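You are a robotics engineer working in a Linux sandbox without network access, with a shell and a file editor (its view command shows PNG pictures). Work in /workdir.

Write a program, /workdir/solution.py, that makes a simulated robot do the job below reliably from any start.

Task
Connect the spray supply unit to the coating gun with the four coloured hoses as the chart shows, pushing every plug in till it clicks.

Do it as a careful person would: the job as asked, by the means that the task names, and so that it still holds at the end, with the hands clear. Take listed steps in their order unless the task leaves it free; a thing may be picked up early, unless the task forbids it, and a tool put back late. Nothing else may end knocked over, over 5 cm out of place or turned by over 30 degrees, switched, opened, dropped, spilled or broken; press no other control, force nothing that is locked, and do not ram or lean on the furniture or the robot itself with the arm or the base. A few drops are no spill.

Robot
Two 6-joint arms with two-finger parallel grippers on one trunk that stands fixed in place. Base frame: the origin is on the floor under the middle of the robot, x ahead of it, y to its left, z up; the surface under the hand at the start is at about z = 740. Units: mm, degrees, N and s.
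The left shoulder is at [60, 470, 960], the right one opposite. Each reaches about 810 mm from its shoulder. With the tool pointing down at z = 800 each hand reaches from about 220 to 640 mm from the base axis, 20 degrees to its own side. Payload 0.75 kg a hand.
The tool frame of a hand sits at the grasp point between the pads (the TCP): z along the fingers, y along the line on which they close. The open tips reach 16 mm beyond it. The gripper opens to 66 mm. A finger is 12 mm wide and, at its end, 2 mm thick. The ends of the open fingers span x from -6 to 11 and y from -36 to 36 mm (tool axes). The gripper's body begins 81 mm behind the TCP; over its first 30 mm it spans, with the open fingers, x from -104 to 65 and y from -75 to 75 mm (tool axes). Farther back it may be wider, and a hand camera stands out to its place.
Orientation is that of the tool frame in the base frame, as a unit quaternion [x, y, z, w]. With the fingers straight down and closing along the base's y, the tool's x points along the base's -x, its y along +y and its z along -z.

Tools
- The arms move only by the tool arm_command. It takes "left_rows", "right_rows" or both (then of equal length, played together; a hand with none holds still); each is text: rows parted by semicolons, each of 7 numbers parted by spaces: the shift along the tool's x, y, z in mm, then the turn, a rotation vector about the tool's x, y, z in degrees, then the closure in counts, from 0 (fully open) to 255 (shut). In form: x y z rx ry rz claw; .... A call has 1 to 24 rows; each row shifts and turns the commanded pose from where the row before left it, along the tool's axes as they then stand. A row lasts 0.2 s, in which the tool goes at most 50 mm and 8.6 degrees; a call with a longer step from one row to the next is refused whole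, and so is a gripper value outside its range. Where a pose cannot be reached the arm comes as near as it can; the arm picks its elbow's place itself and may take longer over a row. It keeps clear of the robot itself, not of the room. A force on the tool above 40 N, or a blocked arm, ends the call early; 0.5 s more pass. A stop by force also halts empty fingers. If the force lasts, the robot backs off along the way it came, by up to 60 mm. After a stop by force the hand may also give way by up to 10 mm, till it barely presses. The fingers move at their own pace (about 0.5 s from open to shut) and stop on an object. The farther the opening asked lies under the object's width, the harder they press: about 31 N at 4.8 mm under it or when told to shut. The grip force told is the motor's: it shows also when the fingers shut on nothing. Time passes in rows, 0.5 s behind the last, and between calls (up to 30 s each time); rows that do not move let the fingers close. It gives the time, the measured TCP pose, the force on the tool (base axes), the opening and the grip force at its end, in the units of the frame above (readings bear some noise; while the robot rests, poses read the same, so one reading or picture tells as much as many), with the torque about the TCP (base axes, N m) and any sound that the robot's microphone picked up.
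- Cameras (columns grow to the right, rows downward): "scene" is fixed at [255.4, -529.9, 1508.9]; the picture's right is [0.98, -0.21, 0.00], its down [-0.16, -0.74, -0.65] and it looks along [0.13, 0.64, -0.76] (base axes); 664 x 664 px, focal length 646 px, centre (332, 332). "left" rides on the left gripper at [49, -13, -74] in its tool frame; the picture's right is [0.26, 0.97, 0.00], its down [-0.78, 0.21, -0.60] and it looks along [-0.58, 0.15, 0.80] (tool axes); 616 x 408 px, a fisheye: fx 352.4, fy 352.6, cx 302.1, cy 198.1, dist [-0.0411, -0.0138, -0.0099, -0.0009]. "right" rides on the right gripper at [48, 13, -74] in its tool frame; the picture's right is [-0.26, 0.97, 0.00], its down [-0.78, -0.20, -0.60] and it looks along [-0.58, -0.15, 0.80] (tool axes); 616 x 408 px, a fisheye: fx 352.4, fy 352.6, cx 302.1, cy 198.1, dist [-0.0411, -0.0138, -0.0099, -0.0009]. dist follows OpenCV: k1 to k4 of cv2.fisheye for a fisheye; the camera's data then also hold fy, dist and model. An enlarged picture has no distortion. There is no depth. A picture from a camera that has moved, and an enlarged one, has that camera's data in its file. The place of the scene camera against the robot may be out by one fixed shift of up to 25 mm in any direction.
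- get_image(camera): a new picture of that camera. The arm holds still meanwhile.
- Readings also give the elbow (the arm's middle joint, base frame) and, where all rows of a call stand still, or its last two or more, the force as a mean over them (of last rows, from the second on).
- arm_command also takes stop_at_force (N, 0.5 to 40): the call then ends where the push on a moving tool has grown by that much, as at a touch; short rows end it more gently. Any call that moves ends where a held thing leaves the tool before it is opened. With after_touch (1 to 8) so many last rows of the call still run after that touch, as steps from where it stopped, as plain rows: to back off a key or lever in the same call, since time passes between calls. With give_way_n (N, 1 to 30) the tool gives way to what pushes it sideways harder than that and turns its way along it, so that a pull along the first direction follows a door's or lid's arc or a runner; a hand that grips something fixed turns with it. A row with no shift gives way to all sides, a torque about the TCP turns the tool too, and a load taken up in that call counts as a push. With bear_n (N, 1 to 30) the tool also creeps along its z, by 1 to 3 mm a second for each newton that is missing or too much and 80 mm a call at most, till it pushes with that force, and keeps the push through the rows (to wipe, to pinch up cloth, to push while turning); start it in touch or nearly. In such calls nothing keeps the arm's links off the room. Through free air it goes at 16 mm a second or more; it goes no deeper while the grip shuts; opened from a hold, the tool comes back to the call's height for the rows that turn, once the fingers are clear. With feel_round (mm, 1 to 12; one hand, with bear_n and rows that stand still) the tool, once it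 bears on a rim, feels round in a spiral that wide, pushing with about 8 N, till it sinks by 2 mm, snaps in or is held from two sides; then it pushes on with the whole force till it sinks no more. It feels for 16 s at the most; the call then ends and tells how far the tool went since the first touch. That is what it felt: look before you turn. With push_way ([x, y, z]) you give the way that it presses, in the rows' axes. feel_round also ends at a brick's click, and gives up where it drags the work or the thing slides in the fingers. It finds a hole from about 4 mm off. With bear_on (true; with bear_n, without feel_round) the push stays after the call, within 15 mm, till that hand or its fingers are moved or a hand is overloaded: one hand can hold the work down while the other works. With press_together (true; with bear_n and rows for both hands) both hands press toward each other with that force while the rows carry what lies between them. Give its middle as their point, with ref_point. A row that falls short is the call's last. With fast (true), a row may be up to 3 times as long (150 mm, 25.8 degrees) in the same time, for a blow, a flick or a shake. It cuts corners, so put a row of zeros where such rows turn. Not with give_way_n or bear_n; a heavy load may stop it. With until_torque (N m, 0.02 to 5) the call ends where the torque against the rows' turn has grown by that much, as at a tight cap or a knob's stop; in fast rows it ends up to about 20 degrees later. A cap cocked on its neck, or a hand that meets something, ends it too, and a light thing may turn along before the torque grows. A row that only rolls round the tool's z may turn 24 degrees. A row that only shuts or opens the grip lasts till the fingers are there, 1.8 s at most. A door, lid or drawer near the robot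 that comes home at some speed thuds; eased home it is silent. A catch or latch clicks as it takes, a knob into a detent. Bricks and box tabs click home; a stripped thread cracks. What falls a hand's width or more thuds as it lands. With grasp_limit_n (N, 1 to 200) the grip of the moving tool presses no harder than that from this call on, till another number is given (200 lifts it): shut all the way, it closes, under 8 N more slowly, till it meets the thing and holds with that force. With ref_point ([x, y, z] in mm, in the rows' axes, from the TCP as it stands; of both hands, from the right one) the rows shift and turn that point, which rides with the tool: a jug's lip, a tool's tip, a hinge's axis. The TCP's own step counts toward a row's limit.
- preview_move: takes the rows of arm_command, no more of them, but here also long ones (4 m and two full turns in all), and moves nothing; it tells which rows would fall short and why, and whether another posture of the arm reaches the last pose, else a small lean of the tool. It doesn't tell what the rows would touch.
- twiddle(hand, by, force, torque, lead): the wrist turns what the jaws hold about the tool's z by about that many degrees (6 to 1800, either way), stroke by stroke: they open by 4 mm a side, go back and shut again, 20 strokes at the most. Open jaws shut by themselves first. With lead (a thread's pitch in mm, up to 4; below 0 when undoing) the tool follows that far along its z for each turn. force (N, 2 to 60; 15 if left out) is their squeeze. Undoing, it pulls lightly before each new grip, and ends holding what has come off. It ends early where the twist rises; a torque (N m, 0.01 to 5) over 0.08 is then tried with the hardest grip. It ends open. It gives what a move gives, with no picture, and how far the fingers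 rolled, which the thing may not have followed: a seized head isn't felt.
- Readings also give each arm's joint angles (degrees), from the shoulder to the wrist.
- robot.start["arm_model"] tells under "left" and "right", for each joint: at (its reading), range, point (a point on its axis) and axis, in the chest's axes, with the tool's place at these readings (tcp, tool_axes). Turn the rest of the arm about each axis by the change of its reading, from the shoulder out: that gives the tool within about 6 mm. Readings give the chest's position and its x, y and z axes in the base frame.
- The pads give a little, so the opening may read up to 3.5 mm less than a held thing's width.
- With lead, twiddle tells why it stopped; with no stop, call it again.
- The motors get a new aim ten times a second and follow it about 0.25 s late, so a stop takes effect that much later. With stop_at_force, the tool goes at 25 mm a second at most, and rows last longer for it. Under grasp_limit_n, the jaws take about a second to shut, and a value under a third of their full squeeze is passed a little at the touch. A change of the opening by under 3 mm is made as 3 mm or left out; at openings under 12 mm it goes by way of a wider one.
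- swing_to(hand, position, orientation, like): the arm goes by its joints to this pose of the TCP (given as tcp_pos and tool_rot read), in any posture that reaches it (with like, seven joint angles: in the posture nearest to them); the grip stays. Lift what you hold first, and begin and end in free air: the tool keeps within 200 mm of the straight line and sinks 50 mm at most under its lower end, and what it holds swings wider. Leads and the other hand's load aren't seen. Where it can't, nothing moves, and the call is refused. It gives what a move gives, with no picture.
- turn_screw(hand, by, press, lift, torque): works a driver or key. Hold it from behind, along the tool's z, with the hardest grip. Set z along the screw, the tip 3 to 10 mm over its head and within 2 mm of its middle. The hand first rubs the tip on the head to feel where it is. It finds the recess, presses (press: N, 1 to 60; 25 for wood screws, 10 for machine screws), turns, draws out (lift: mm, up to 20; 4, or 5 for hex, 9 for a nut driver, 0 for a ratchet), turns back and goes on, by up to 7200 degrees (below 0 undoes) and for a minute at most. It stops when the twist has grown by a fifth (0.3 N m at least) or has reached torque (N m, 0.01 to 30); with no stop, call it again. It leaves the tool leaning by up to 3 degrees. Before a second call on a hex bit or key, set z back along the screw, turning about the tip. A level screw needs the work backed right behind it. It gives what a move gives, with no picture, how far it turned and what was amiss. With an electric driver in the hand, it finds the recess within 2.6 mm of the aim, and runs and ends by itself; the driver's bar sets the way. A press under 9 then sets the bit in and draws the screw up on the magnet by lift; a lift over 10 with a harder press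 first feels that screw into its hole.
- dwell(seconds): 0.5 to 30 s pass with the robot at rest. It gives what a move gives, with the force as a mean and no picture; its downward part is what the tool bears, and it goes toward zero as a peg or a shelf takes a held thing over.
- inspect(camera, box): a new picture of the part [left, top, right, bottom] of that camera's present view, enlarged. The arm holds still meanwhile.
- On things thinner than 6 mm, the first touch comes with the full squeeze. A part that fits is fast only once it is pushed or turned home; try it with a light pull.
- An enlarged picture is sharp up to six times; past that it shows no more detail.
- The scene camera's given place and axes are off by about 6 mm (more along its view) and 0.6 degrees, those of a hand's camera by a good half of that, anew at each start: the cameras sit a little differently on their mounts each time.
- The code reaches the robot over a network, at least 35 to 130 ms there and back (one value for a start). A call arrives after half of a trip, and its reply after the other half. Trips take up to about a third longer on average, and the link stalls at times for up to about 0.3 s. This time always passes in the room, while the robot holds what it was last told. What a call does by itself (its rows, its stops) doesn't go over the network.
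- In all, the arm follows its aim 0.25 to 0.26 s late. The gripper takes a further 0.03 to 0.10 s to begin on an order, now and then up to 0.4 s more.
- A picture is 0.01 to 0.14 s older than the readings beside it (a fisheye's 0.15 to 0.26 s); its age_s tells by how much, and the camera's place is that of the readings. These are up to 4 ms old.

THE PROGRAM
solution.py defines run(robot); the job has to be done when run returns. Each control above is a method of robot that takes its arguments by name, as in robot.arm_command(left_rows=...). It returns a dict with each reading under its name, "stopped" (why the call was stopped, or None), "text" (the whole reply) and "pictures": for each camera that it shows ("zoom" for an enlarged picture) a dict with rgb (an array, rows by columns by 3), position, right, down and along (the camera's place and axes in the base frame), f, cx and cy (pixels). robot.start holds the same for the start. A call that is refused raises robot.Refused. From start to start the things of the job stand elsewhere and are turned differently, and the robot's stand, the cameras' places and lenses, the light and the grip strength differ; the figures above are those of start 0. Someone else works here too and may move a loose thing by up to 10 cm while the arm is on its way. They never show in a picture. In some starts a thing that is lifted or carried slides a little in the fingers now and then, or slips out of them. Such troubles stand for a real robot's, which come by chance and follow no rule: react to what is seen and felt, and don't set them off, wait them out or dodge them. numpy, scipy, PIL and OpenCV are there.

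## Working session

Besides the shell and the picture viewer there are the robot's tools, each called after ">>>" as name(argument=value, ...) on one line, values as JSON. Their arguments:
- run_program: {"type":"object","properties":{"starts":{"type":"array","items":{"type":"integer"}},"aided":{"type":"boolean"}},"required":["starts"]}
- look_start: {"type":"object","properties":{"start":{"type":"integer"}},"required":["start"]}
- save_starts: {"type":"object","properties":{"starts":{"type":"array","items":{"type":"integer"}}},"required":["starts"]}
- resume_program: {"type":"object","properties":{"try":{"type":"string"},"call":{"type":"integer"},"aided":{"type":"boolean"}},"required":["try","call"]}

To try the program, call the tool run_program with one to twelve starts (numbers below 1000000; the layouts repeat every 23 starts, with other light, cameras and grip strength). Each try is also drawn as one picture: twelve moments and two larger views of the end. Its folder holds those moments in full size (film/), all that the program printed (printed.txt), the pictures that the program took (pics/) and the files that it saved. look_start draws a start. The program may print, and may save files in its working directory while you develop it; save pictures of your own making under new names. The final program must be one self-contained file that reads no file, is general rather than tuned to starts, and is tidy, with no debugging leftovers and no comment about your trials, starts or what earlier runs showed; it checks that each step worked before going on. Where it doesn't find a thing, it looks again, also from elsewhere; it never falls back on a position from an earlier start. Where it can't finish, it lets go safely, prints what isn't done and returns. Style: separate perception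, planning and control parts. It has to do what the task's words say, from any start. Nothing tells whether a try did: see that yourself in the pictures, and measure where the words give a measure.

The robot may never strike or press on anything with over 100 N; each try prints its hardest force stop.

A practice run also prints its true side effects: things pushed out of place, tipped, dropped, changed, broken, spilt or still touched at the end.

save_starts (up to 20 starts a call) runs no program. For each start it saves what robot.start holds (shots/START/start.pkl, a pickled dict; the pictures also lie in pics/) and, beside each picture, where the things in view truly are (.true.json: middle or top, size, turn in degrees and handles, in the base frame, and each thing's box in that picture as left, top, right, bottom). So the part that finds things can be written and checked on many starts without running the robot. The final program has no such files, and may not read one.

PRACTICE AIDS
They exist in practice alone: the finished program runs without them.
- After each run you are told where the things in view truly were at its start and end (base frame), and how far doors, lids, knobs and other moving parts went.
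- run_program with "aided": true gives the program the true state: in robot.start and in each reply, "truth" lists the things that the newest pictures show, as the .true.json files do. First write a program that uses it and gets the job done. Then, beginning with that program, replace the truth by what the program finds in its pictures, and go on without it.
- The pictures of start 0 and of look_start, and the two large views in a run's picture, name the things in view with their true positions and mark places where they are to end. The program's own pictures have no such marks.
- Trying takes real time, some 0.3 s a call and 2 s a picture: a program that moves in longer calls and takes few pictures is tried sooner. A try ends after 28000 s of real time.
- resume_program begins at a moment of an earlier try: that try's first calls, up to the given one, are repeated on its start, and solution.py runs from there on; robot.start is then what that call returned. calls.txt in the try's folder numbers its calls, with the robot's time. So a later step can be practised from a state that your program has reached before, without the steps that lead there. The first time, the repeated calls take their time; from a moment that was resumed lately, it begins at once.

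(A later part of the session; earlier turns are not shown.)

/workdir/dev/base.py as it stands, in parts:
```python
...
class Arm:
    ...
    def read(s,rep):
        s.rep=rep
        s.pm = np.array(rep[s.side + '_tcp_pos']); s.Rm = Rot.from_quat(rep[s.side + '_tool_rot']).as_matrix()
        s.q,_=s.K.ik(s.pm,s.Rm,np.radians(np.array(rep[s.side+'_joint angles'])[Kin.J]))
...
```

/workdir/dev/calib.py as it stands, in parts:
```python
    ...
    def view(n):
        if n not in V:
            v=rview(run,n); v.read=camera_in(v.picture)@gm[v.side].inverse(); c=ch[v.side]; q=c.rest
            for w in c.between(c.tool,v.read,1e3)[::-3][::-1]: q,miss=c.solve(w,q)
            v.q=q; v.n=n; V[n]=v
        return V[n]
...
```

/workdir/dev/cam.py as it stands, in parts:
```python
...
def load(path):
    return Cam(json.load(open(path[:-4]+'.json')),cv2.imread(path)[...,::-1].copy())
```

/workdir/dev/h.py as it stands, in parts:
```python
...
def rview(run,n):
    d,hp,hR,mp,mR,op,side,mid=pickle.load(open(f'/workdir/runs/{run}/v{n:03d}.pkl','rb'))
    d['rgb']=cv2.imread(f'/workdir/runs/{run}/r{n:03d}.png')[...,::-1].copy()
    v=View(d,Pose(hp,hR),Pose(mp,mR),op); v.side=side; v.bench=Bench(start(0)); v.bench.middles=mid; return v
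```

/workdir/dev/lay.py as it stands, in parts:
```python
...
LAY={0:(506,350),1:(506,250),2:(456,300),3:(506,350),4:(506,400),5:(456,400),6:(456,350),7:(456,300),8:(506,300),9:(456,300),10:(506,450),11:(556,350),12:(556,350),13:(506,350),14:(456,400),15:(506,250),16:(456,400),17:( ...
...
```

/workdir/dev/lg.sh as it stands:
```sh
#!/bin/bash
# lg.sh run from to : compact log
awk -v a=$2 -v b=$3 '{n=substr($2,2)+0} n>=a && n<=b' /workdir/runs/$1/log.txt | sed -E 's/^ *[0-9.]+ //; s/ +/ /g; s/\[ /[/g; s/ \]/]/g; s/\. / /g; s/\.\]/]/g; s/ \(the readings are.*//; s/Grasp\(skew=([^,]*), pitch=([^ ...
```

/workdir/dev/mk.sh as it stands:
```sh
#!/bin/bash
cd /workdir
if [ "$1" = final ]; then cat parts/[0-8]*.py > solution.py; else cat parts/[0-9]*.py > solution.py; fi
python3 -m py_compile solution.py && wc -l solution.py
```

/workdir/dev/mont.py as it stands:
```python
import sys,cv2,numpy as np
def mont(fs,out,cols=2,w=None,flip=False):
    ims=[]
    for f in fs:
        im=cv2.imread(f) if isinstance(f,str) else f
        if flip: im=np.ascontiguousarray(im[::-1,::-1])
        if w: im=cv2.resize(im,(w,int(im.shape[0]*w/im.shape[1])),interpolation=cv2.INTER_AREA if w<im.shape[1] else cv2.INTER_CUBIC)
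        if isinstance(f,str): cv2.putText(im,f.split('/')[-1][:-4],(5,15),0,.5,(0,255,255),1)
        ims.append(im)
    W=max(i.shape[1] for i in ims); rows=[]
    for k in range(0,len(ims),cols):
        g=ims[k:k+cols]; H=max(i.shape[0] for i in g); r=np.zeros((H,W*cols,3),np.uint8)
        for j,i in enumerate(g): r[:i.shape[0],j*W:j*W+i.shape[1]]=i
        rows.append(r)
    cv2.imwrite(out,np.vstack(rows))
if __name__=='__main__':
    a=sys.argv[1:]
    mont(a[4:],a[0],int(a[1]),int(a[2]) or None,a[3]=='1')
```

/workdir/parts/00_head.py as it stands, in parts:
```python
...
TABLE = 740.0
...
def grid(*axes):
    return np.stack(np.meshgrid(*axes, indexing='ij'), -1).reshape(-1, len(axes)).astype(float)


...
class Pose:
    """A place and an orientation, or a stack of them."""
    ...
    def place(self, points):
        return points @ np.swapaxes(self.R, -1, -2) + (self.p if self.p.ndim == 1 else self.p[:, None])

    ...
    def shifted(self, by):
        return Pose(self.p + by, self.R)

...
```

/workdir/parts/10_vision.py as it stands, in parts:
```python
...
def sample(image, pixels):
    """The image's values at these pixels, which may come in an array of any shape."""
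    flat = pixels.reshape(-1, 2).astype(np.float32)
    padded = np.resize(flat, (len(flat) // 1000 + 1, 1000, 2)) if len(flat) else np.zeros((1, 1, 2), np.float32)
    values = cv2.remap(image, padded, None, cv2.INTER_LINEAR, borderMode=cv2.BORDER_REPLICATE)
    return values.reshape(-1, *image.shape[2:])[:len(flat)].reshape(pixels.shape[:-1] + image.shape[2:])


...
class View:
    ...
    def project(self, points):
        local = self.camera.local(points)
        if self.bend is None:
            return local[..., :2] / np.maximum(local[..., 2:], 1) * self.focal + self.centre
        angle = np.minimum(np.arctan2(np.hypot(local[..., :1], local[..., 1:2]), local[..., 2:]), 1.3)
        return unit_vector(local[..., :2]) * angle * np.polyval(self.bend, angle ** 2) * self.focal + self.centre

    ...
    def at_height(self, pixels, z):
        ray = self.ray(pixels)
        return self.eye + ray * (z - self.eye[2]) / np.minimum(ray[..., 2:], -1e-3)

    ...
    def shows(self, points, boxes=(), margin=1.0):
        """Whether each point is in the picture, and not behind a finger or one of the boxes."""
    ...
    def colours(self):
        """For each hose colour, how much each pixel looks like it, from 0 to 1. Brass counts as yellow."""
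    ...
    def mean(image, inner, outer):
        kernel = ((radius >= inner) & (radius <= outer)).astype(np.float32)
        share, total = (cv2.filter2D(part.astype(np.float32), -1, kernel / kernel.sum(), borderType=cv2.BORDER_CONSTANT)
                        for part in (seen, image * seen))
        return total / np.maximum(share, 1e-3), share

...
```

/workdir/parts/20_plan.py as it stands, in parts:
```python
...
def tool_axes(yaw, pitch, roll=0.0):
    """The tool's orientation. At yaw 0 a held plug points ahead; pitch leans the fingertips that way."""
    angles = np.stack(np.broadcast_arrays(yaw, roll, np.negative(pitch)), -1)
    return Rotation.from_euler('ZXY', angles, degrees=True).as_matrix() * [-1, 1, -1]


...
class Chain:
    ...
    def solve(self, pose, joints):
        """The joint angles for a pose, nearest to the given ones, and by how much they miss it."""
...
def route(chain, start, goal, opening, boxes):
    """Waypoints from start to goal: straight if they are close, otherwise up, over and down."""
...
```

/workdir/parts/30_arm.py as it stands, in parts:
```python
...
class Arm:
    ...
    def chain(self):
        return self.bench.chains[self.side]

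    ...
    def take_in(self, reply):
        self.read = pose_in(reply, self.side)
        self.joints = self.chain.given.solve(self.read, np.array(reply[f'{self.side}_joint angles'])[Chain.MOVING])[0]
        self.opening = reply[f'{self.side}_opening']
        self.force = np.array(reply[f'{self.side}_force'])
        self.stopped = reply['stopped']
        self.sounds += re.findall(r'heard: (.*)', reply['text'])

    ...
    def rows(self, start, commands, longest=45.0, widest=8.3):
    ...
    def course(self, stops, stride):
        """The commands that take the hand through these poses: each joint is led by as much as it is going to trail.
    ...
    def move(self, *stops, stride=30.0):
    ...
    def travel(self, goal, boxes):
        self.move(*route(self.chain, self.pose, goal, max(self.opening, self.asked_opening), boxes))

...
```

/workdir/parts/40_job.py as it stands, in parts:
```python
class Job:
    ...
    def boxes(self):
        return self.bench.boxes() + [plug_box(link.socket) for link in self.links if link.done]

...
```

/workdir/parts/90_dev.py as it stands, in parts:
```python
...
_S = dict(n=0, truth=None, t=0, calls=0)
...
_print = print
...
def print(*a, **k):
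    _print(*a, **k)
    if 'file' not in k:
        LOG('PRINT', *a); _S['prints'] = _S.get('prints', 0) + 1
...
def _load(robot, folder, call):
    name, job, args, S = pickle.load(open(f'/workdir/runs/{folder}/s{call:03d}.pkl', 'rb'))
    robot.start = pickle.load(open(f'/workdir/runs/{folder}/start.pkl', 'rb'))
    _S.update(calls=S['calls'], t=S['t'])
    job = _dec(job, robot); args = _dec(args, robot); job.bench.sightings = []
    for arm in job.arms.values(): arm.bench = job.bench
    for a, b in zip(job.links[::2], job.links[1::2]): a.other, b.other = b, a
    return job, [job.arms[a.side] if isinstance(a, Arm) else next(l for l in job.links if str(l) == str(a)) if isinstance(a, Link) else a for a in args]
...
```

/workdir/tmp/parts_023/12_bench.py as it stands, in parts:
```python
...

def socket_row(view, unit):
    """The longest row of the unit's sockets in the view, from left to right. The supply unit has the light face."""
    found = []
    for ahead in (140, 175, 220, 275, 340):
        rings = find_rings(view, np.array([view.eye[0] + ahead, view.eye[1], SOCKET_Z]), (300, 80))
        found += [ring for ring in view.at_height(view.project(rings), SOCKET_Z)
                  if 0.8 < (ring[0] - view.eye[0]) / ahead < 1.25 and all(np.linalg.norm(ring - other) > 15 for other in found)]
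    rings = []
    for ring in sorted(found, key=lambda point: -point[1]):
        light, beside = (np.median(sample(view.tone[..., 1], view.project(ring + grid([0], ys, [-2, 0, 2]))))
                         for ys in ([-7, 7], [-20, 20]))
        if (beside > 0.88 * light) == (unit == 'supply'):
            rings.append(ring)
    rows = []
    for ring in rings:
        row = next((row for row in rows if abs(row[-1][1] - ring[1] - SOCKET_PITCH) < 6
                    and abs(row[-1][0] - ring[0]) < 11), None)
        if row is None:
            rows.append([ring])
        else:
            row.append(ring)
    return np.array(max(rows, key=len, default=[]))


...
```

View /workdir/tmp/m.png

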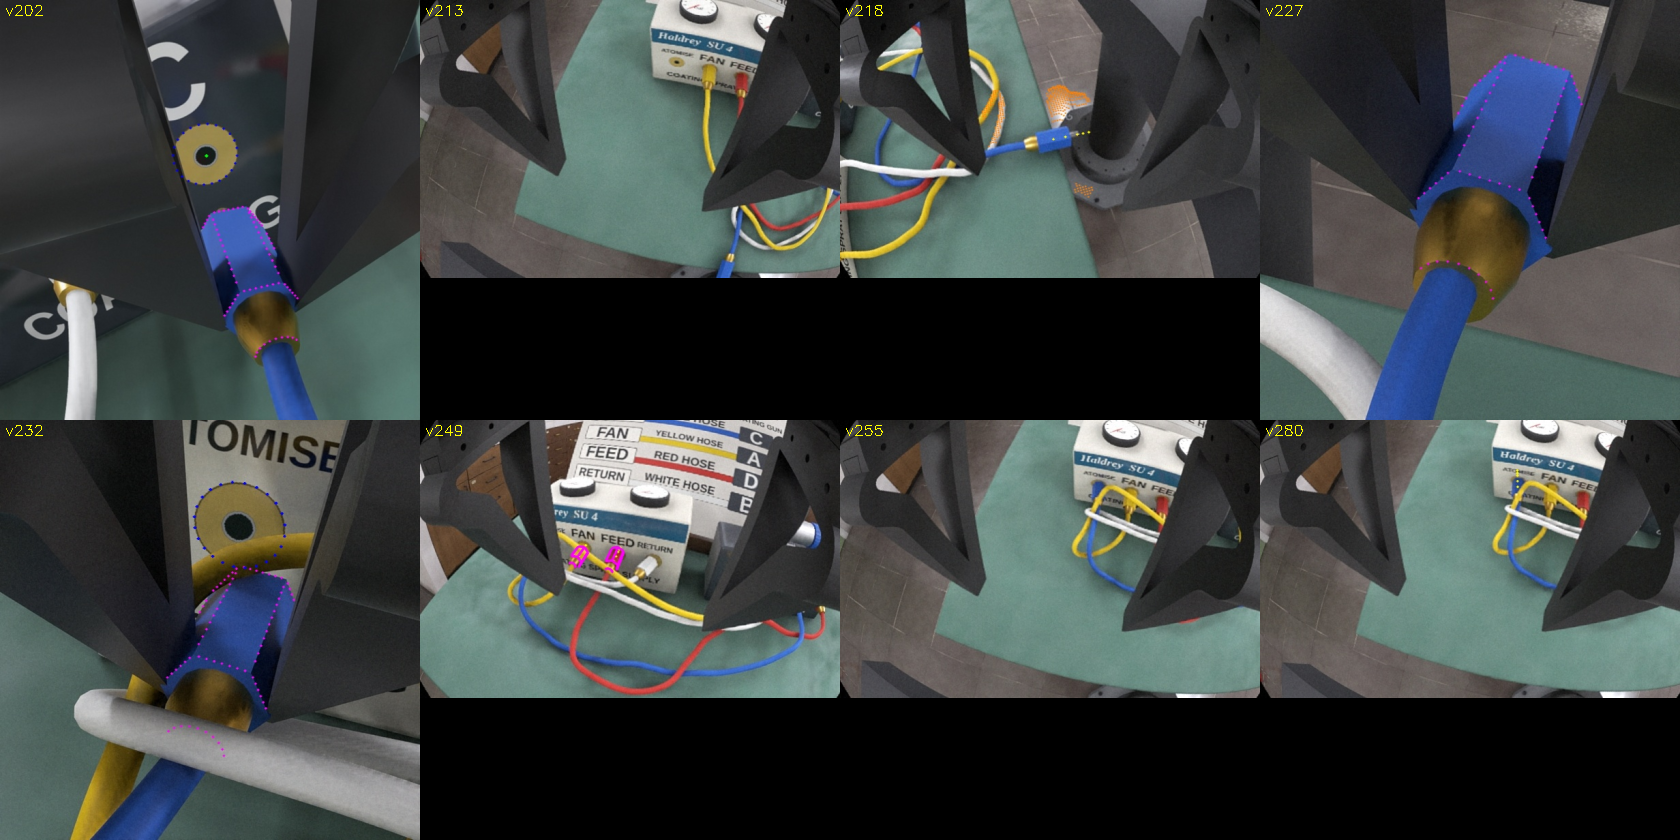

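```bash
cd /workdir; cat > dev/trace.py <<'E'
import sys,pickle,glob,numpy as np
from lay import LAY
# where the true plugs lay (against Xf,Y0) as the pictures of a run went by
for run in sys.argv[1:]:
    s=int(run.split('start')[1]); X,Y=LAY[s%23]; last={}
    ev={}
    for l in open(f'/workdir/runs/{run}/log.txt'):
        if 'CONNECT' in l or 'PRINT' in l: 
            w=l.split(); ev.setdefault(int(w[1][1:]),[]).append(w[1]+' '+(w[3]+' '+w[10]+' '+w[12] if 'CONNECT' in l else 'PRINT '+l.split(':')[-1].strip()[:40]))
    out=[]
    for n in range(900):
        try: t=pickle.load(open(f'/workdir/runs/{run}/v{n:03d}.pkl','rb'))[0].get('_truth') or []
        except FileNotFoundError: t=[]
        for o in t:
            if 'plug' in o['name']:
                c=np.array(o['centre'])-[X,Y,740]; k=o['name'][0]
                if -5<c[2]<22 or c[2]<-5:
                    if all(np.abs(c-p).max()>20 for p in last.setdefault(k,[])): out.append(f"{k}({c[0]:.0f},{c[1]:.0f}|{(o['yaw']+90)%180:.0f})"); last[k].append(c)
        out+=['\n'+e for e in ev.get(n,[])]
    print(run,' '.join(out))
E
cd dev; python3 trace.py 027_start50 027_start47 027_start48; cd ..; python3 - <<'E'
import cv2,glob,sys,json,numpy as np
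sys.path.insert(0,'dev')
from mont import mont
ims=[]
for s in (3,4,5,7,10,11,13,17,19,21,22,12):
    f=glob.glob(f'shots/{s}/pics/*scene.png')[0]
    t=json.load(open(f[:-4]+'.true.json'))['things']
    b=np.array([o['box'] for o in t if 'hose' in o['name'] and 'box' in o]) if t and 'box' in t[0] else None
    if b is None: print(t[0]); break
    im=cv2.imread(f); l,tp=b[:,:2].min(0); r,bt=b[:,2:].max(0); c=np.array([l+r,tp+bt])/2; h=max(r-l,bt-tp)/2+5
    M=np.array([[1,0,-(c[0]-h)],[0,1,-(c[1]-h)]])*420/(2*h)
    im=cv2.warpAffine(im,M,(420,420),flags=cv2.INTER_CUBIC)
    cv2.putText(im,str(s),(5,25),0,1,(0,255,255),2); ims.append(im)
mont(ims,'tmp/m.png',4)
E
```

```text
027_start50 b(-59,-4|106) b(-13,-514|88) y(-200,2|89) y(-210,-511|89) r(-93,-85|88) r(-115,-598|88) w(-24,92|83) w(-74,-419|91) 
#33 yellow gun 1 y(-199,27|88) y(-192,84|70) 
#54 yellow supply 1 
#77 red supply 1 r(-116,-545|105) 
#98 white gun 1 w(-17,113|81) 
#119 red gun 1 
#144 white supply 1 b(-251,-84|139) b(12,-516|103) 
#168 blue gun 1 b(-225,-109|134) b(31,-543|105) 
#187 blue gun 2 b(-114,-557|70) b(-250,-151|176) 
#210 blue supply 1 
#251 PRINT the plug is no longer home 
#253 blue supply 2 
#278 PRINT the plug is no longer where it was seen 
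#278 blue supply 3 
#283 PRINT the plug is no longer where it was seen 
#283 blue supply 4 
#288 PRINT the plug is no longer where it was seen 
#288 blue supply 5 
#293 PRINT the plug is no longer where it was seen 
#293 blue supply 6
027_start47 b(-73,-93|94) b(-35,-605|95) y(-212,57|91) y(-205,-456|91) r(-48,12|92) r(-25,-501|93) w(-163,-2|92) w(-143,-515|92) 
#41 yellow gun 1 y(-210,107|78) 
#63 white supply 1 y(-225,82|85) w(-137,-580|105) 
#84 white gun 1 
#108 yellow supply 1 
#132 red gun 1 
#155 red gun 2 r(-100,-499|84) 
#176 blue gun 1 b(-79,2|56) 
#198 blue supply 1 
#227 red supply 1 
#247 red supply 2 r(-99,14|77)
027_start48 b(-52,0|90) b(-43,-513|98) y(-195,-35|88) y(-210,-548|88) r(-81,-112|99) r(26,-614|106) w(-161,95|89) w(-174,-419|89) 
#35 white gun 1 w(-159,120|87) 
#61 white supply 1 
#85 yellow gun 1 y(-187,74|62) 
#109 yellow supply 1 y(-208,84|70) 
#145 red supply 1 
#173 red gun 1 r(8,-543|117) b(-158,-472|104) 
#199 blue gun 1 
#203 PRINT the plug is no longer where it was seen 
#203 blue gun 2 b(-68,38|69) 
#228 blue supply 1
```

View /workdir/tmp/m.png

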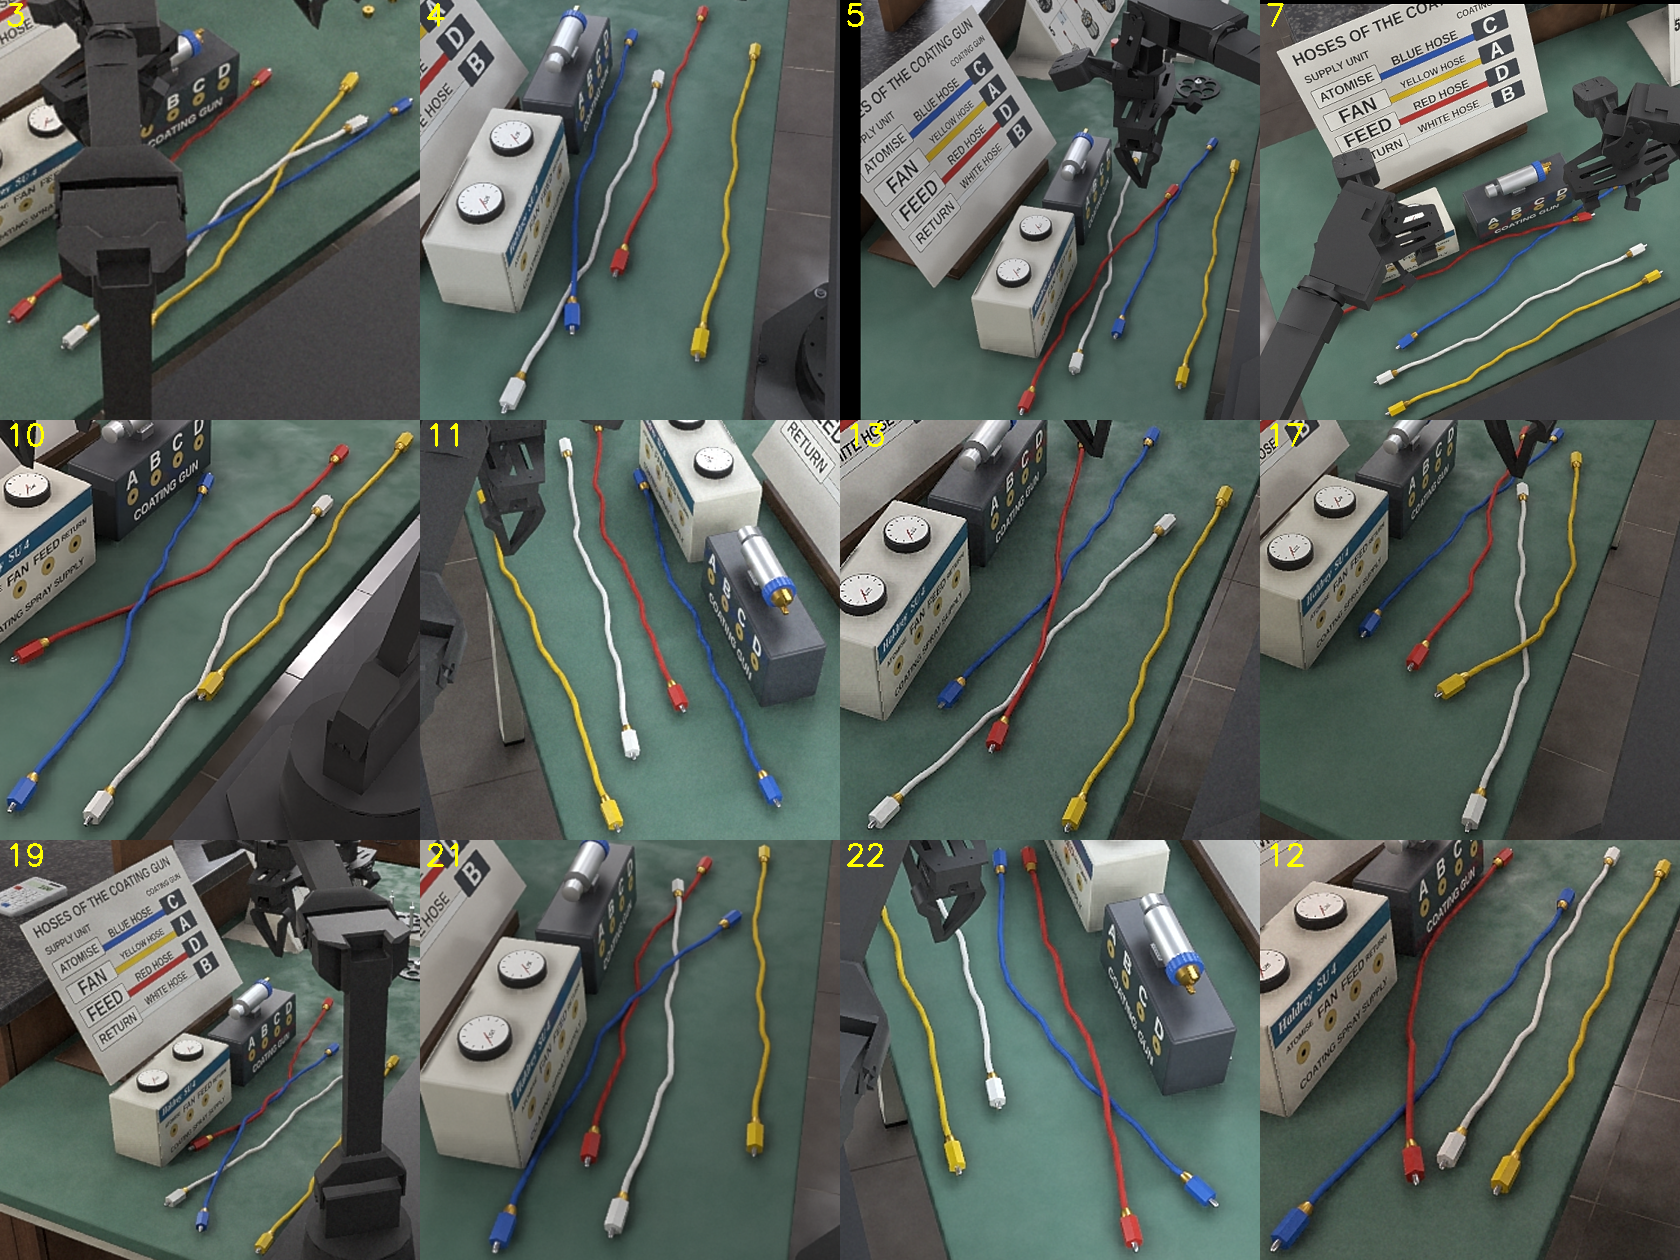

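```bash
cd /workdir/dev; cat h.py; python3 - <<'E'
import re,glob,numpy as np
num=lambda s:[float(x) for x in re.findall(r'-?\d+\.?\d*',s)]
R=[]
for r in glob.glob('../runs/027_*')+glob.glob('../runs/023_*'):
    L=open(r+'/log.txt').read().split('\n')
    for i,l in enumerate(L):
        if 'PUSH socket' not in l: continue
        prev=[x for x in L[max(0,i-6):i] if ' move ' in x][-1:]
        mv=prev+[x for x in L[i+1:i+4] if ' move ' in x][:2]
        if len(mv)==3: R.append([num(re.search(r'err (\[.*?\])',x)[1]) for x in mv])
R=np.array(R); ok=np.abs(R[:,:,1:]).max((1,2))<5; R=R[ok]; print(len(R),(~ok).sum())
print('mean',R.mean(0).round(2).tolist()); print('std',R.std(0).round(2).tolist())
for k in (1,2):
    for a,b in ((0,1),(1,2)):
        p=np.polyfit(R[:,a,k],R[:,b,k],1); print('xyz'[k],a,b,p.round(2),np.std(R[:,b,k]-np.polyval(p,R[:,a,k])).round(2))
import json
c=json.load(open('../start0/pics/000_scene.json')); print({k:c[k] for k in c if k!='things'})
def at(u,v):
    d=np.array(c['along'])+(u-c['cx'])/c['f']*np.array(c['right'])+(v-c['cy'])/c['f']*np.array(c['down']); p=np.array(c['position']); return p+d*(740-p[2])/d[2]
print(at(207,186),at(500,158),at(300,660))
E
```

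```text
"""dev helpers: load the parts as one namespace"""
import sys,glob,pickle,json,time
sys.path.insert(0,'/workdir/dev')
for _f in sorted(glob.glob('/workdir/parts/[0-8]*.py')): exec(compile(open(_f).read(),_f,'exec'),globals())
from mont import mont
np.set_printoptions(suppress=True,precision=2,linewidth=220)
def rpose(rep,side): return Pose(np.array(rep[side+'_tcp_pos'],float),Rotation.from_quat(rep[side+'_tool_rot']).as_matrix())
def campose(d): return Pose(np.array(d['position'],float),Rotation.from_matrix(np.array([d['right'],d['down'],d['along']]).T).as_matrix())
def start(s): return pickle.load(open(f'/workdir/shots/{s}/start.pkl','rb'))
def sview(st,side):
    h=rpose(st,side); d=st['pictures'][side]; return View(d,h,h.inverse()@campose(d),st[side+'_opening'])
def dots(im,uv,col=(255,0,255),r=1.3):
    for u in np.reshape(uv,(-1,2)):
        if np.abs(u).max()<5000: cv2.circle(im,(int(round(u[0]*16)),int(round(u[1]*16))),int(r*16),col,-1,cv2.LINE_AA,4)
    return im
def bgr(v): return v.rgb[...,::-1].copy()
def rview(run,n):
    d,hp,hR,mp,mR,op,side,mid=pickle.load(open(f'/workdir/runs/{run}/v{n:03d}.pkl','rb'))
    d['rgb']=cv2.imread(f'/workdir/runs/{run}/r{n:03d}.png')[...,::-1].copy()
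    v=View(d,Pose(hp,hR),Pose(mp,mR),op); v.side=side; v.bench=Bench(start(0)); v.bench.middles=mid; return v
297 18
mean [[0.05, 0.05, -0.4], [0.18, -0.05, -0.09], [-2.46, -0.1, -0.46]]
std [[1.23, 1.04, 1.3], [1.1, 0.84, 0.99], [0.73, 0.55, 0.71]]
y 0 1 [ 0.15 -0.06] 0.83
y 1 2 [ 0.19 -0.09] 0.53
z 0 1 [ 0.23 -0.  ] 0.94
z 1 2 [ 0.43 -0.42] 0.57
{'position': [255.4, -529.9, 1508.9], 'right': [0.9784, -0.2065, 0.0], 'down': [-0.1567, -0.7422, -0.6516], 'along': [0.1346, 0.6375, -0.7586], 'f': 645.9, 'cx': 332.0, 'cy': 332.0, 'age_s': 0.062}
[231.09005949 533.22140485 740.        ] [824.16171802 503.62379268 740.        ] [ 260.02379408 -338.76599071  740.        ]
```

```bash
cd /workdir; W=175 dev/lg.sh 027_start51 158 172; sed -n 163,168p runs/027_start51/calls.txt | cut -c1-200; python3 - <<'E'
import pickle
n,job,args,S=pickle.load(open('/workdir/runs/027_start51/s164.pkl','rb')); print(S['text'][:900])
E
```

```text
#158 l move [409.4 -14.8 802] [0.7 30.4 -15.3] err [-2.1 1.8 -5.2] [0.6 0.4 -0.1] F [10 -19.2 -8.1] open 15.9
#159 fit_plug v159 red [413.3 -15.5 786.9] head 0.0 tilt 1.5 moved [-0 0 0] inhand [0 0.1 12.2] pitch 28.7 sup 0.78 match 0.86 TRUE [415.0, -17.0, 784.0] yaw 2.0 tilt 92 ERR [
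#159 PUSH socket [454.2 -16.9 792.3] sup 0.74 vs bench [-7 0.6 1.8] roll -15 grip [-5.8 -0.1 10.8] [1.1 28.7 -0.6]
#160 l move [422.2 -14.3 802.2] [0.6 30.5 -15.3] err [-1.3 2.4 0.8] [0.6 0.3 0.2] F [-9.2 17 3.5] open 15.9
#161 l move [430.7 -14.3 802.2] [0.6 30.5 -15.3] err [-3.1 0 -0.3] [0.3 0.3 -0.2] F [-11.9 14.6 5.8] open 15.9
#162 ['heard: snap'] None
#162 l push 17 off [-0.9 0.1 -0.6] [-0.4 -0.3 -0.3] dq [-1 -1 5 -5 -9 3] F [8.7 -17.3 -1.7] ['snap'] 
#163 l grip 26 25.8
#164 l move [400.1 1.9 859.5] [0.3 30.9 -15.6] err [1.4 -2.4 1.5] [-0.4 -0.3 0.2] F [10.2 -15.7 -7.6] open 25.8
#164 CONNECT red hose to socket 3 of the supply unit 1
#165 l move [269.5 489.4 967.1] [0 -18 0] err [3.2 3.8 7.6] [-0.8 -0.7 0.5] F [-10.7 -2.6 -4.6] open 65.8
#166 found v166 red [450.8 405.9 748.5] head 74 match 0.93 TRUE [449.0, 404.0, 748.0] yaw 75.0 tilt 88 ERR [1.8 1.9 0.5]
#167 plan left G(0,-15,-38,-31,15) cost 9.8 False 0
#168 l move [399.2 384.4 842.2] [0 -10 0] err [-4.8 0.8 -0.7] [-0.1 0.2 0.5] F [-11.3 2.9 2.5] open 65.8
#169 found v169 red [451.1 406.5 748.5] head 74 match 0.95 TRUE [449.0, 404.0, 748.0] yaw 75.0 tilt 88 ERR [2.1 2.5 0.5]
#170 fit_plug v170 red [448.9 405.9 752.6] head 71.1 tilt -2.2 moved [-2.2 -0.6 4] inhand [-69.4 20.5 77.9] pitch -1.3 sup 0.84 match 0.90 TRUE [449.0, 404.0, 748.0] yaw 75.0 
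#171 plan left G(0,-15,-38,-31,15) cost 7.9 False 136
#172 l move [269.5 363.8 967.1] [0 -18 0] err [6.6 -2.2 11.6] [-0.4 -1.9 0.6] F [12.1 -4.6 -0.4] open 65.8
163 229.7 s arm_command
164 231.1 s arm_command
165 235.7 s arm_command
166 235.8 s get_image
167 237.0 s preview_move
168 239.6 s arm_command
t: 231.1
left_tcp_pos: [403.3, 1.9, 859.8]
left_tool_rot: [-0.042, 0.955, -0.13, 0.263]
left_force: [10.2, -15.7, -7.6]
left_moment: [-0.29, -0.16, -0.22]
left_opening: 25.8
left_gripper_force: 0.0
left_joint angles: [60.3, 35.7, 0.0, 82.9, -33.1, 37.6, 87.6]
left_elbow: [171.0, 275.9, 1169.0]
right_tcp_pos: [269.2, -507.3, 996.9]
right_tool_rot: [-0.022, 1.0, -0.015, 0.011]
right_force: [2.1, 0.7, 0.3]
right_moment: [-0.02, 0.0, -0.03]
right_opening: 25.8
right_gripper_force: 0.1
right_joint angles: [-8.6, -27.9, 0.0, 128.7, -1.6, 77.6, -10.9]
right_elbow: [-27.1, -457.0, 1253.0]
left joints allow a turn about the tool's z of: [260.0, -80.0]
chest position: [0.1, 0.1, 960.0]
chest axes: [[1.0, 0.0, 0.0], [0.0, 1.0, 0.0], [0.0, 0.0, 1.0]]
stops so far: 5, the hardest at 40 N
```

```bash
cd /workdir; cat > parts/95_exp.py <<'E'
def experiment(robot):
    job, (link,) = _load(robot, '027_start51', 164)
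    arm = job.arms['left']
    def state(tag):
        c = arm.chain.given.solve(arm.command, arm.joints)[0]
        _print(tag, 'dq', c - arm.joints, 'read', arm.read.p, 'cmd', arm.command.p, '|', ' / '.join(l for l in _S['text'].split('\n') if not re.match(r'left_|right_|chest|left joints', l))[:400])
    state('begin')
    goal = Pose(np.array([269.5, 489.4, 967.1]), tool_axes(0, -18))
    stops = route(arm.chain, arm.pose, goal, 66, job.boxes())
    cmds = arm.course(stops, 30.)[0]; rows = arm.rows(arm.command, cmds + cmds[-1:])
    _print(len(rows), robot.preview_move(left_rows=';'.join(rows[:24]))['text'][:500])
    arm.asked_opening = 66
    arm.travel(goal, job.boxes()); state('after 165')
    arm.move(goal.shifted([20, -60, -30])); state('next')
    r = robot.arm_command(left_rows='0 0 -6 0 0 0 0;0 0 6 0 0 0 0;0 0 -6 0 0 0 0;0 0 6 0 0 0 0', stop_at_force=0.5); arm.take_in(r); state('stop')
    if arm.stopped: arm.command = arm.read
    arm.move(goal); state('next'); arm.move(goal.shifted([20, -60, -30])); state('next')
    q = Rotation.from_matrix(arm.read.R).as_quat()
    r = robot.swing_to(hand='left', position=list(arm.read.p + [0, 0, 5]), orientation=list(q), like=list(np.insert(arm.joints, 2, 0))); arm.command = arm.read.shifted([0, 0, 5]); arm.take_in(r); state('swing')
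    arm.move(goal); state('next'); arm.move(goal.shifted([20, -60, -30])); state('next')
E
dev/mk.sh
```

```text
1801 solution.py
```

>>> resume_program(try="027_start51", call=164)

```text
start 51: the program ran to its end; ended at 231 s after 0 calls; force stops 0; side effects: none; picture: runs/029_start51/film.png
truly, at the start (base frame, mm): blue spray hose middle [334.0, 65.0, 744.0]; blue hose plug middle [355.0, 321.0, 747.0], turned -1.0 degrees; blue hose plug middle [289.0, -187.0, 747.0], turned 167.0 degrees; yellow spray hose middle [240.0, 134.0, 744.0]; yellow hose plug middle [244.0, 391.0, 747.0], turned -1.0 degrees; yellow hose plug middle [236.0, -123.0, 747.0], turned 179.0 degrees; red spray hose middle [410.0, 226.0, 747.0]; red hose plug middle [446.0, 480.0, 748.0], turned 1.0 degrees; red hose plug middle [338.0, -21.0, 748.0], turned 168.0 degrees; white spray hose middle [412.0, 143.0, 744.0]; white hose plug middle [399.0, 399.0, 747.0], turned 3.0 degrees; white hose plug middle [426.0, -113.0, 747.0], turned -177.0 degrees
truly, at the end (base frame, mm): blue spray hose middle [316.0, 182.0, 758.0]; blue hose plug middle [370.0, 405.0, 749.0], turned -32.0 degrees; blue hose plug middle [443.0, 27.0, 791.0], turned -91.0 degrees; yellow spray hose middle [317.0, 224.0, 766.0]; yellow hose plug middle [443.0, 318.0, 790.0], turned -90.0 degrees; yellow hose plug middle [443.0, 120.0, 790.0], turned -91.0 degrees; red spray hose middle [380.0, 166.0, 758.0]; red hose plug middle [449.0, 404.0, 748.0], turned -15.0 degrees; red hose plug middle [444.0, -19.0, 790.0], turned -90.0 degrees; white spray hose middle [411.0, 143.0, 744.0]; white hose plug middle [399.0, 399.0, 749.0], turned 0.0 degrees; white hose plug middle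 [426.0, -113.0, 747.0], turned -177.0 degrees; basket top plate middle [352.0, -400.0, 752.0], turned -90.0 degrees; basket frame middle [442.0, -570.0, 788.0], turned -90.0 degrees; hose chart middle [694.0, 102.0, 885.0], turned -99.0 degrees; glass basket tube middle [372.0, -723.0, 787.0], turned -90.0 degrees
Traceback (most recent call last):
  File "solution.py", line 1776, in run
    if 'experiment' in _G: experiment(robot)
                           ~~~~~~~~~~^^^^^^^
  File "solution.py", line 1788, in experiment
    state('begin')
    ~~~~~^^^^^^^^^
  File "solution.py", line 1787, in state
    _print(tag, 'dq', c - arm.joints, 'read', arm.read.p, 'cmd', arm.command.p, '|', ' / '.join(l for l in _S['text'].split('\n') if not re.match(r'left_|right_|chest|left joints', l))[:400])
                                                                                                           ~~^^^^^^^^
KeyError: 'text'

real 0 s from 18:02:33, sim 231 s, 164 calls {}
```

```bash
cd /workdir; sed -i "s/for l in _S\['text'\].split/for l in _S.get('text', '').split/" parts/95_exp.py; dev/mk.sh
```

```text
1801 solution.py
```

>>> resume_program(try="027_start51", call=164)

```text
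start 51: the program ran to its end; ended at 246 s after 10 calls; force stops 0; side effects: none; picture: runs/030_start51/film.png
truly, at the start (base frame, mm): blue spray hose middle [334.0, 65.0, 744.0]; blue hose plug middle [355.0, 321.0, 747.0], turned -1.0 degrees; blue hose plug middle [289.0, -187.0, 747.0], turned 167.0 degrees; yellow spray hose middle [240.0, 134.0, 744.0]; yellow hose plug middle [244.0, 391.0, 747.0], turned -1.0 degrees; yellow hose plug middle [236.0, -123.0, 747.0], turned 179.0 degrees; red spray hose middle [410.0, 226.0, 747.0]; red hose plug middle [446.0, 480.0, 748.0], turned 1.0 degrees; red hose plug middle [338.0, -21.0, 748.0], turned 168.0 degrees; white spray hose middle [412.0, 143.0, 744.0]; white hose plug middle [399.0, 399.0, 747.0], turned 3.0 degrees; white hose plug middle [426.0, -113.0, 747.0], turned -177.0 degrees
truly, at the end (base frame, mm): blue spray hose middle [316.0, 182.0, 758.0]; blue hose plug middle [370.0, 405.0, 749.0], turned -32.0 degrees; blue hose plug middle [443.0, 27.0, 791.0], turned -91.0 degrees; yellow spray hose middle [317.0, 224.0, 766.0]; yellow hose plug middle [443.0, 318.0, 790.0], turned -90.0 degrees; yellow hose plug middle [443.0, 120.0, 790.0], turned -91.0 degrees; red spray hose middle [380.0, 166.0, 758.0]; red hose plug middle [449.0, 404.0, 748.0], turned -15.0 degrees; red hose plug middle [444.0, -19.0, 790.0], turned -90.0 degrees; white spray hose middle [411.0, 143.0, 744.0]; white hose plug middle [399.0, 399.0, 749.0], turned 0.0 degrees; white hose plug middle [426.0, -113.0, 747.0], turned -177.0 degrees; basket top plate middle [352.0, -400.0, 752.0], turned -90.0 degrees; basket frame middle [442.0, -570.0, 788.0], turned -90.0 degrees; glass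 basket tube middle [372.0, -723.0, 787.0], turned -90.0 degrees; glass basket tube middle [432.0, -723.0, 787.0], turned -90.0 degrees
begin dq [ 0.5  0.1 -0.6  0.4 -1.1 -0.4] read [403.3   1.9 859.8] cmd [400.4  -7.3 863.2] | 
20 every row is in reach
after 165 dq [ 1.8  3.1 -0.2 -0.9 -2.2  1.2] read [270.4 490.5 975.1] cmd [279.3 487.7 961.4] | t: 235.9 / stops so far: 5, the hardest at 40 N
next dq [ 1.3  3.2 -0.4 -0.7 -2.3  0.7] read [288.4 427.5 940.7] cmd [295.8 423.5 926.1] | t: 237.3 / stops so far: 5, the hardest at 40 N
stop dq [ 1.3  3.1 -0.2 -0.7 -2.5  0.8] read [288.5 427.3 941.2] cmd [295.8 423.5 926.1] | t: 238.3 / stops so far: 5, the hardest at 40 N / stopped in row 2 (left hand): the force on the tool changed by as much as was asked; the commanded pose now lies on the row's line, as far along as the tool got
next dq [-0.1 -0.8  0.1 -0.1  0.3 -0.3] read [276.1 486.2 961. ] cmd [274.8 486.7 964. ] | t: 239.7 / stops so far: 5, the hardest at 40 N
next dq [ 0.1  0.3 -0.4 -0.  -0.  -0.1] read [297.4 423.1 918.4] cmd [299.3 422.4 918.2] | t: 242.1 / stops so far: 5, the hardest at 40 N
swing dq [ 0.  -0.6 -0.5  0.   0.3  0. ] read [295.4 423.5 919. ] cmd [297.4 423.1 923.4] | t: 242.9 / stops so far: 5, the hardest at 40 N
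next dq [-0.3 -1.2 -0.6 -0.3  0.1 -0.2] read [272.4 485.4 962.6] cmd [274.8 487.8 969.5] | t: 244.3 / stops so far: 5, the hardest at 40 N
next dq [ 0.1  0.5 -1.   0.  -0.4  0.2] read [287.7 425.4 925.4] cmd [294.6 424.1 926.4] | t: 245.7 / stops so far: 5, the hardest at 40 N
real 16 s from 18:10:15, sim 246 s, 174 calls {'preview_move': array([1. , 0.3]), 'arm_command': array([ 8. , 14.3]), 'swing_to': array([1. , 1.5])}
```

```bash
cd /workdir; rm parts/95_exp.py; python3 - <<'E'
p='parts/12_bench.py'; s=open(p).read()
new='''

def hose_traces(view, points, boxes):
    """For each colour, how wide the hose shows in each row of points, and where its middle lies in that row."""
    pixels, seen = view.project(points), view.shows(points, boxes)
    traces = {}
    for colour, image in view.colours.items():
        covered = ((sample(image, pixels) > 0.5) & seen).astype(np.uint8)
        _, parts, sizes, _ = cv2.connectedComponentsWithStats(cv2.morphologyEx(covered, cv2.MORPH_OPEN, np.ones((2, 2))))
        covered = (parts > 0) & (sizes[parts, cv2.CC_STAT_HEIGHT] > 25)
        widths = covered.sum(1)
        traces[colour] = widths, (covered * points[..., 0]).sum(1) / widths.clip(1)
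    return traces


def crossings(view, middle, boxes):
    """Where loose hoses cross near the middle: the upper one's colour, the lower one's and the y of the place."""
    ys, xs = np.arange(-180, 181.0), np.arange(-145, 146.0)
    points = middle + grid(ys, xs, [5]).reshape(len(ys), len(xs), 3)[..., [1, 0, 2]]
    traces, found = hose_traces(view, points, boxes), []
    for upper, lower in itertools.permutations(traces, 2):
        (over, first), (under, second) = traces[upper], traces[lower]
        apart = np.flatnonzero((over > 4) & (under > 4) & (np.abs(np.abs(first - second) - 14) < 8))
        for a, b in zip(apart, apart[1:]):
            if (first - second)[a] * (first - second)[b] < 0 and over[a:b].min() > 3 > under[a:b].min():
                found.append((upper, lower, middle[1] + ys[(a + b) // 2]))
    return found
'''
s=s.replace('\n\ndef socket_row(',new+'\n\ndef socket_row(',1); open(p,'w').write(s)
E
cd dev; cat > cross.py <<'E'
from lay import *
import os
for r in sorted(sys.argv[1:],key=lambda r:int(r.split('start')[1])%23):
    run=r.split('/')[-1]; s=int(run.split('start')[1]); X,Y=LAY[s%23]
    L=open(r+'/log.txt').read().split('\n'); first=next(int(l.split('#')[1].split()[0]) for l in L if 'CONNECT' in l)
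    out=[]
    for f in sorted(glob.glob(r+'/v*.pkl')):
        n=int(f[-7:-4])
        if n>first: break
        v=rview(run,n)
        if len(v.bench.middles)<2 or v.bend is None or v.camera.R[2,2]>-.88: continue
        mid=v.at_height(v.centre,TABLE); mid[0]=X-110
        out.append('[%d] '%(mid[1]-Y)+' '.join('%s>%s@%d'%(a[0],b[0],y-Y) for a,b,y in crossings(v,mid,v.bench.boxes())))
    print('L%d'%(s%23),run[:3],' '.join(out))
E
python3 cross.py ../runs/027_* ../runs/023_*
```

```text
L0 027 [-515] w>b@-397 [0] 
L0 023 [0] 
L1 027 [-513]  [2] 
L2 027 [-519]  [4] 
L3 027 [-520]  [-648]  [-4] 
L3 023 [-2] 
L4 027 [-510]  [9] 
L4 023 [5] b>w@-43
L5 027 [-513]  [4] 
L7 027 [-516] r>b@-409 [7] 
L7 023 [6] 
L8 023 [0] 
L9 027 [-514]  [7] 
L9 023 [3] 
L11 023 [4] 
L12 027 [-522]  [-3] r>b@-51
L12 023 [1] r>b@-51
L13 023 [-1] 
L15 027 [-515]  [4] 
L17 023 [0] y>w@-134
L19 027 [-515]  [4] b>w@-26
L19 023 [4] b>w@-29
L22 027 [-516] r>b@-436 [0]  [127] 
L22 023 [2] 
```

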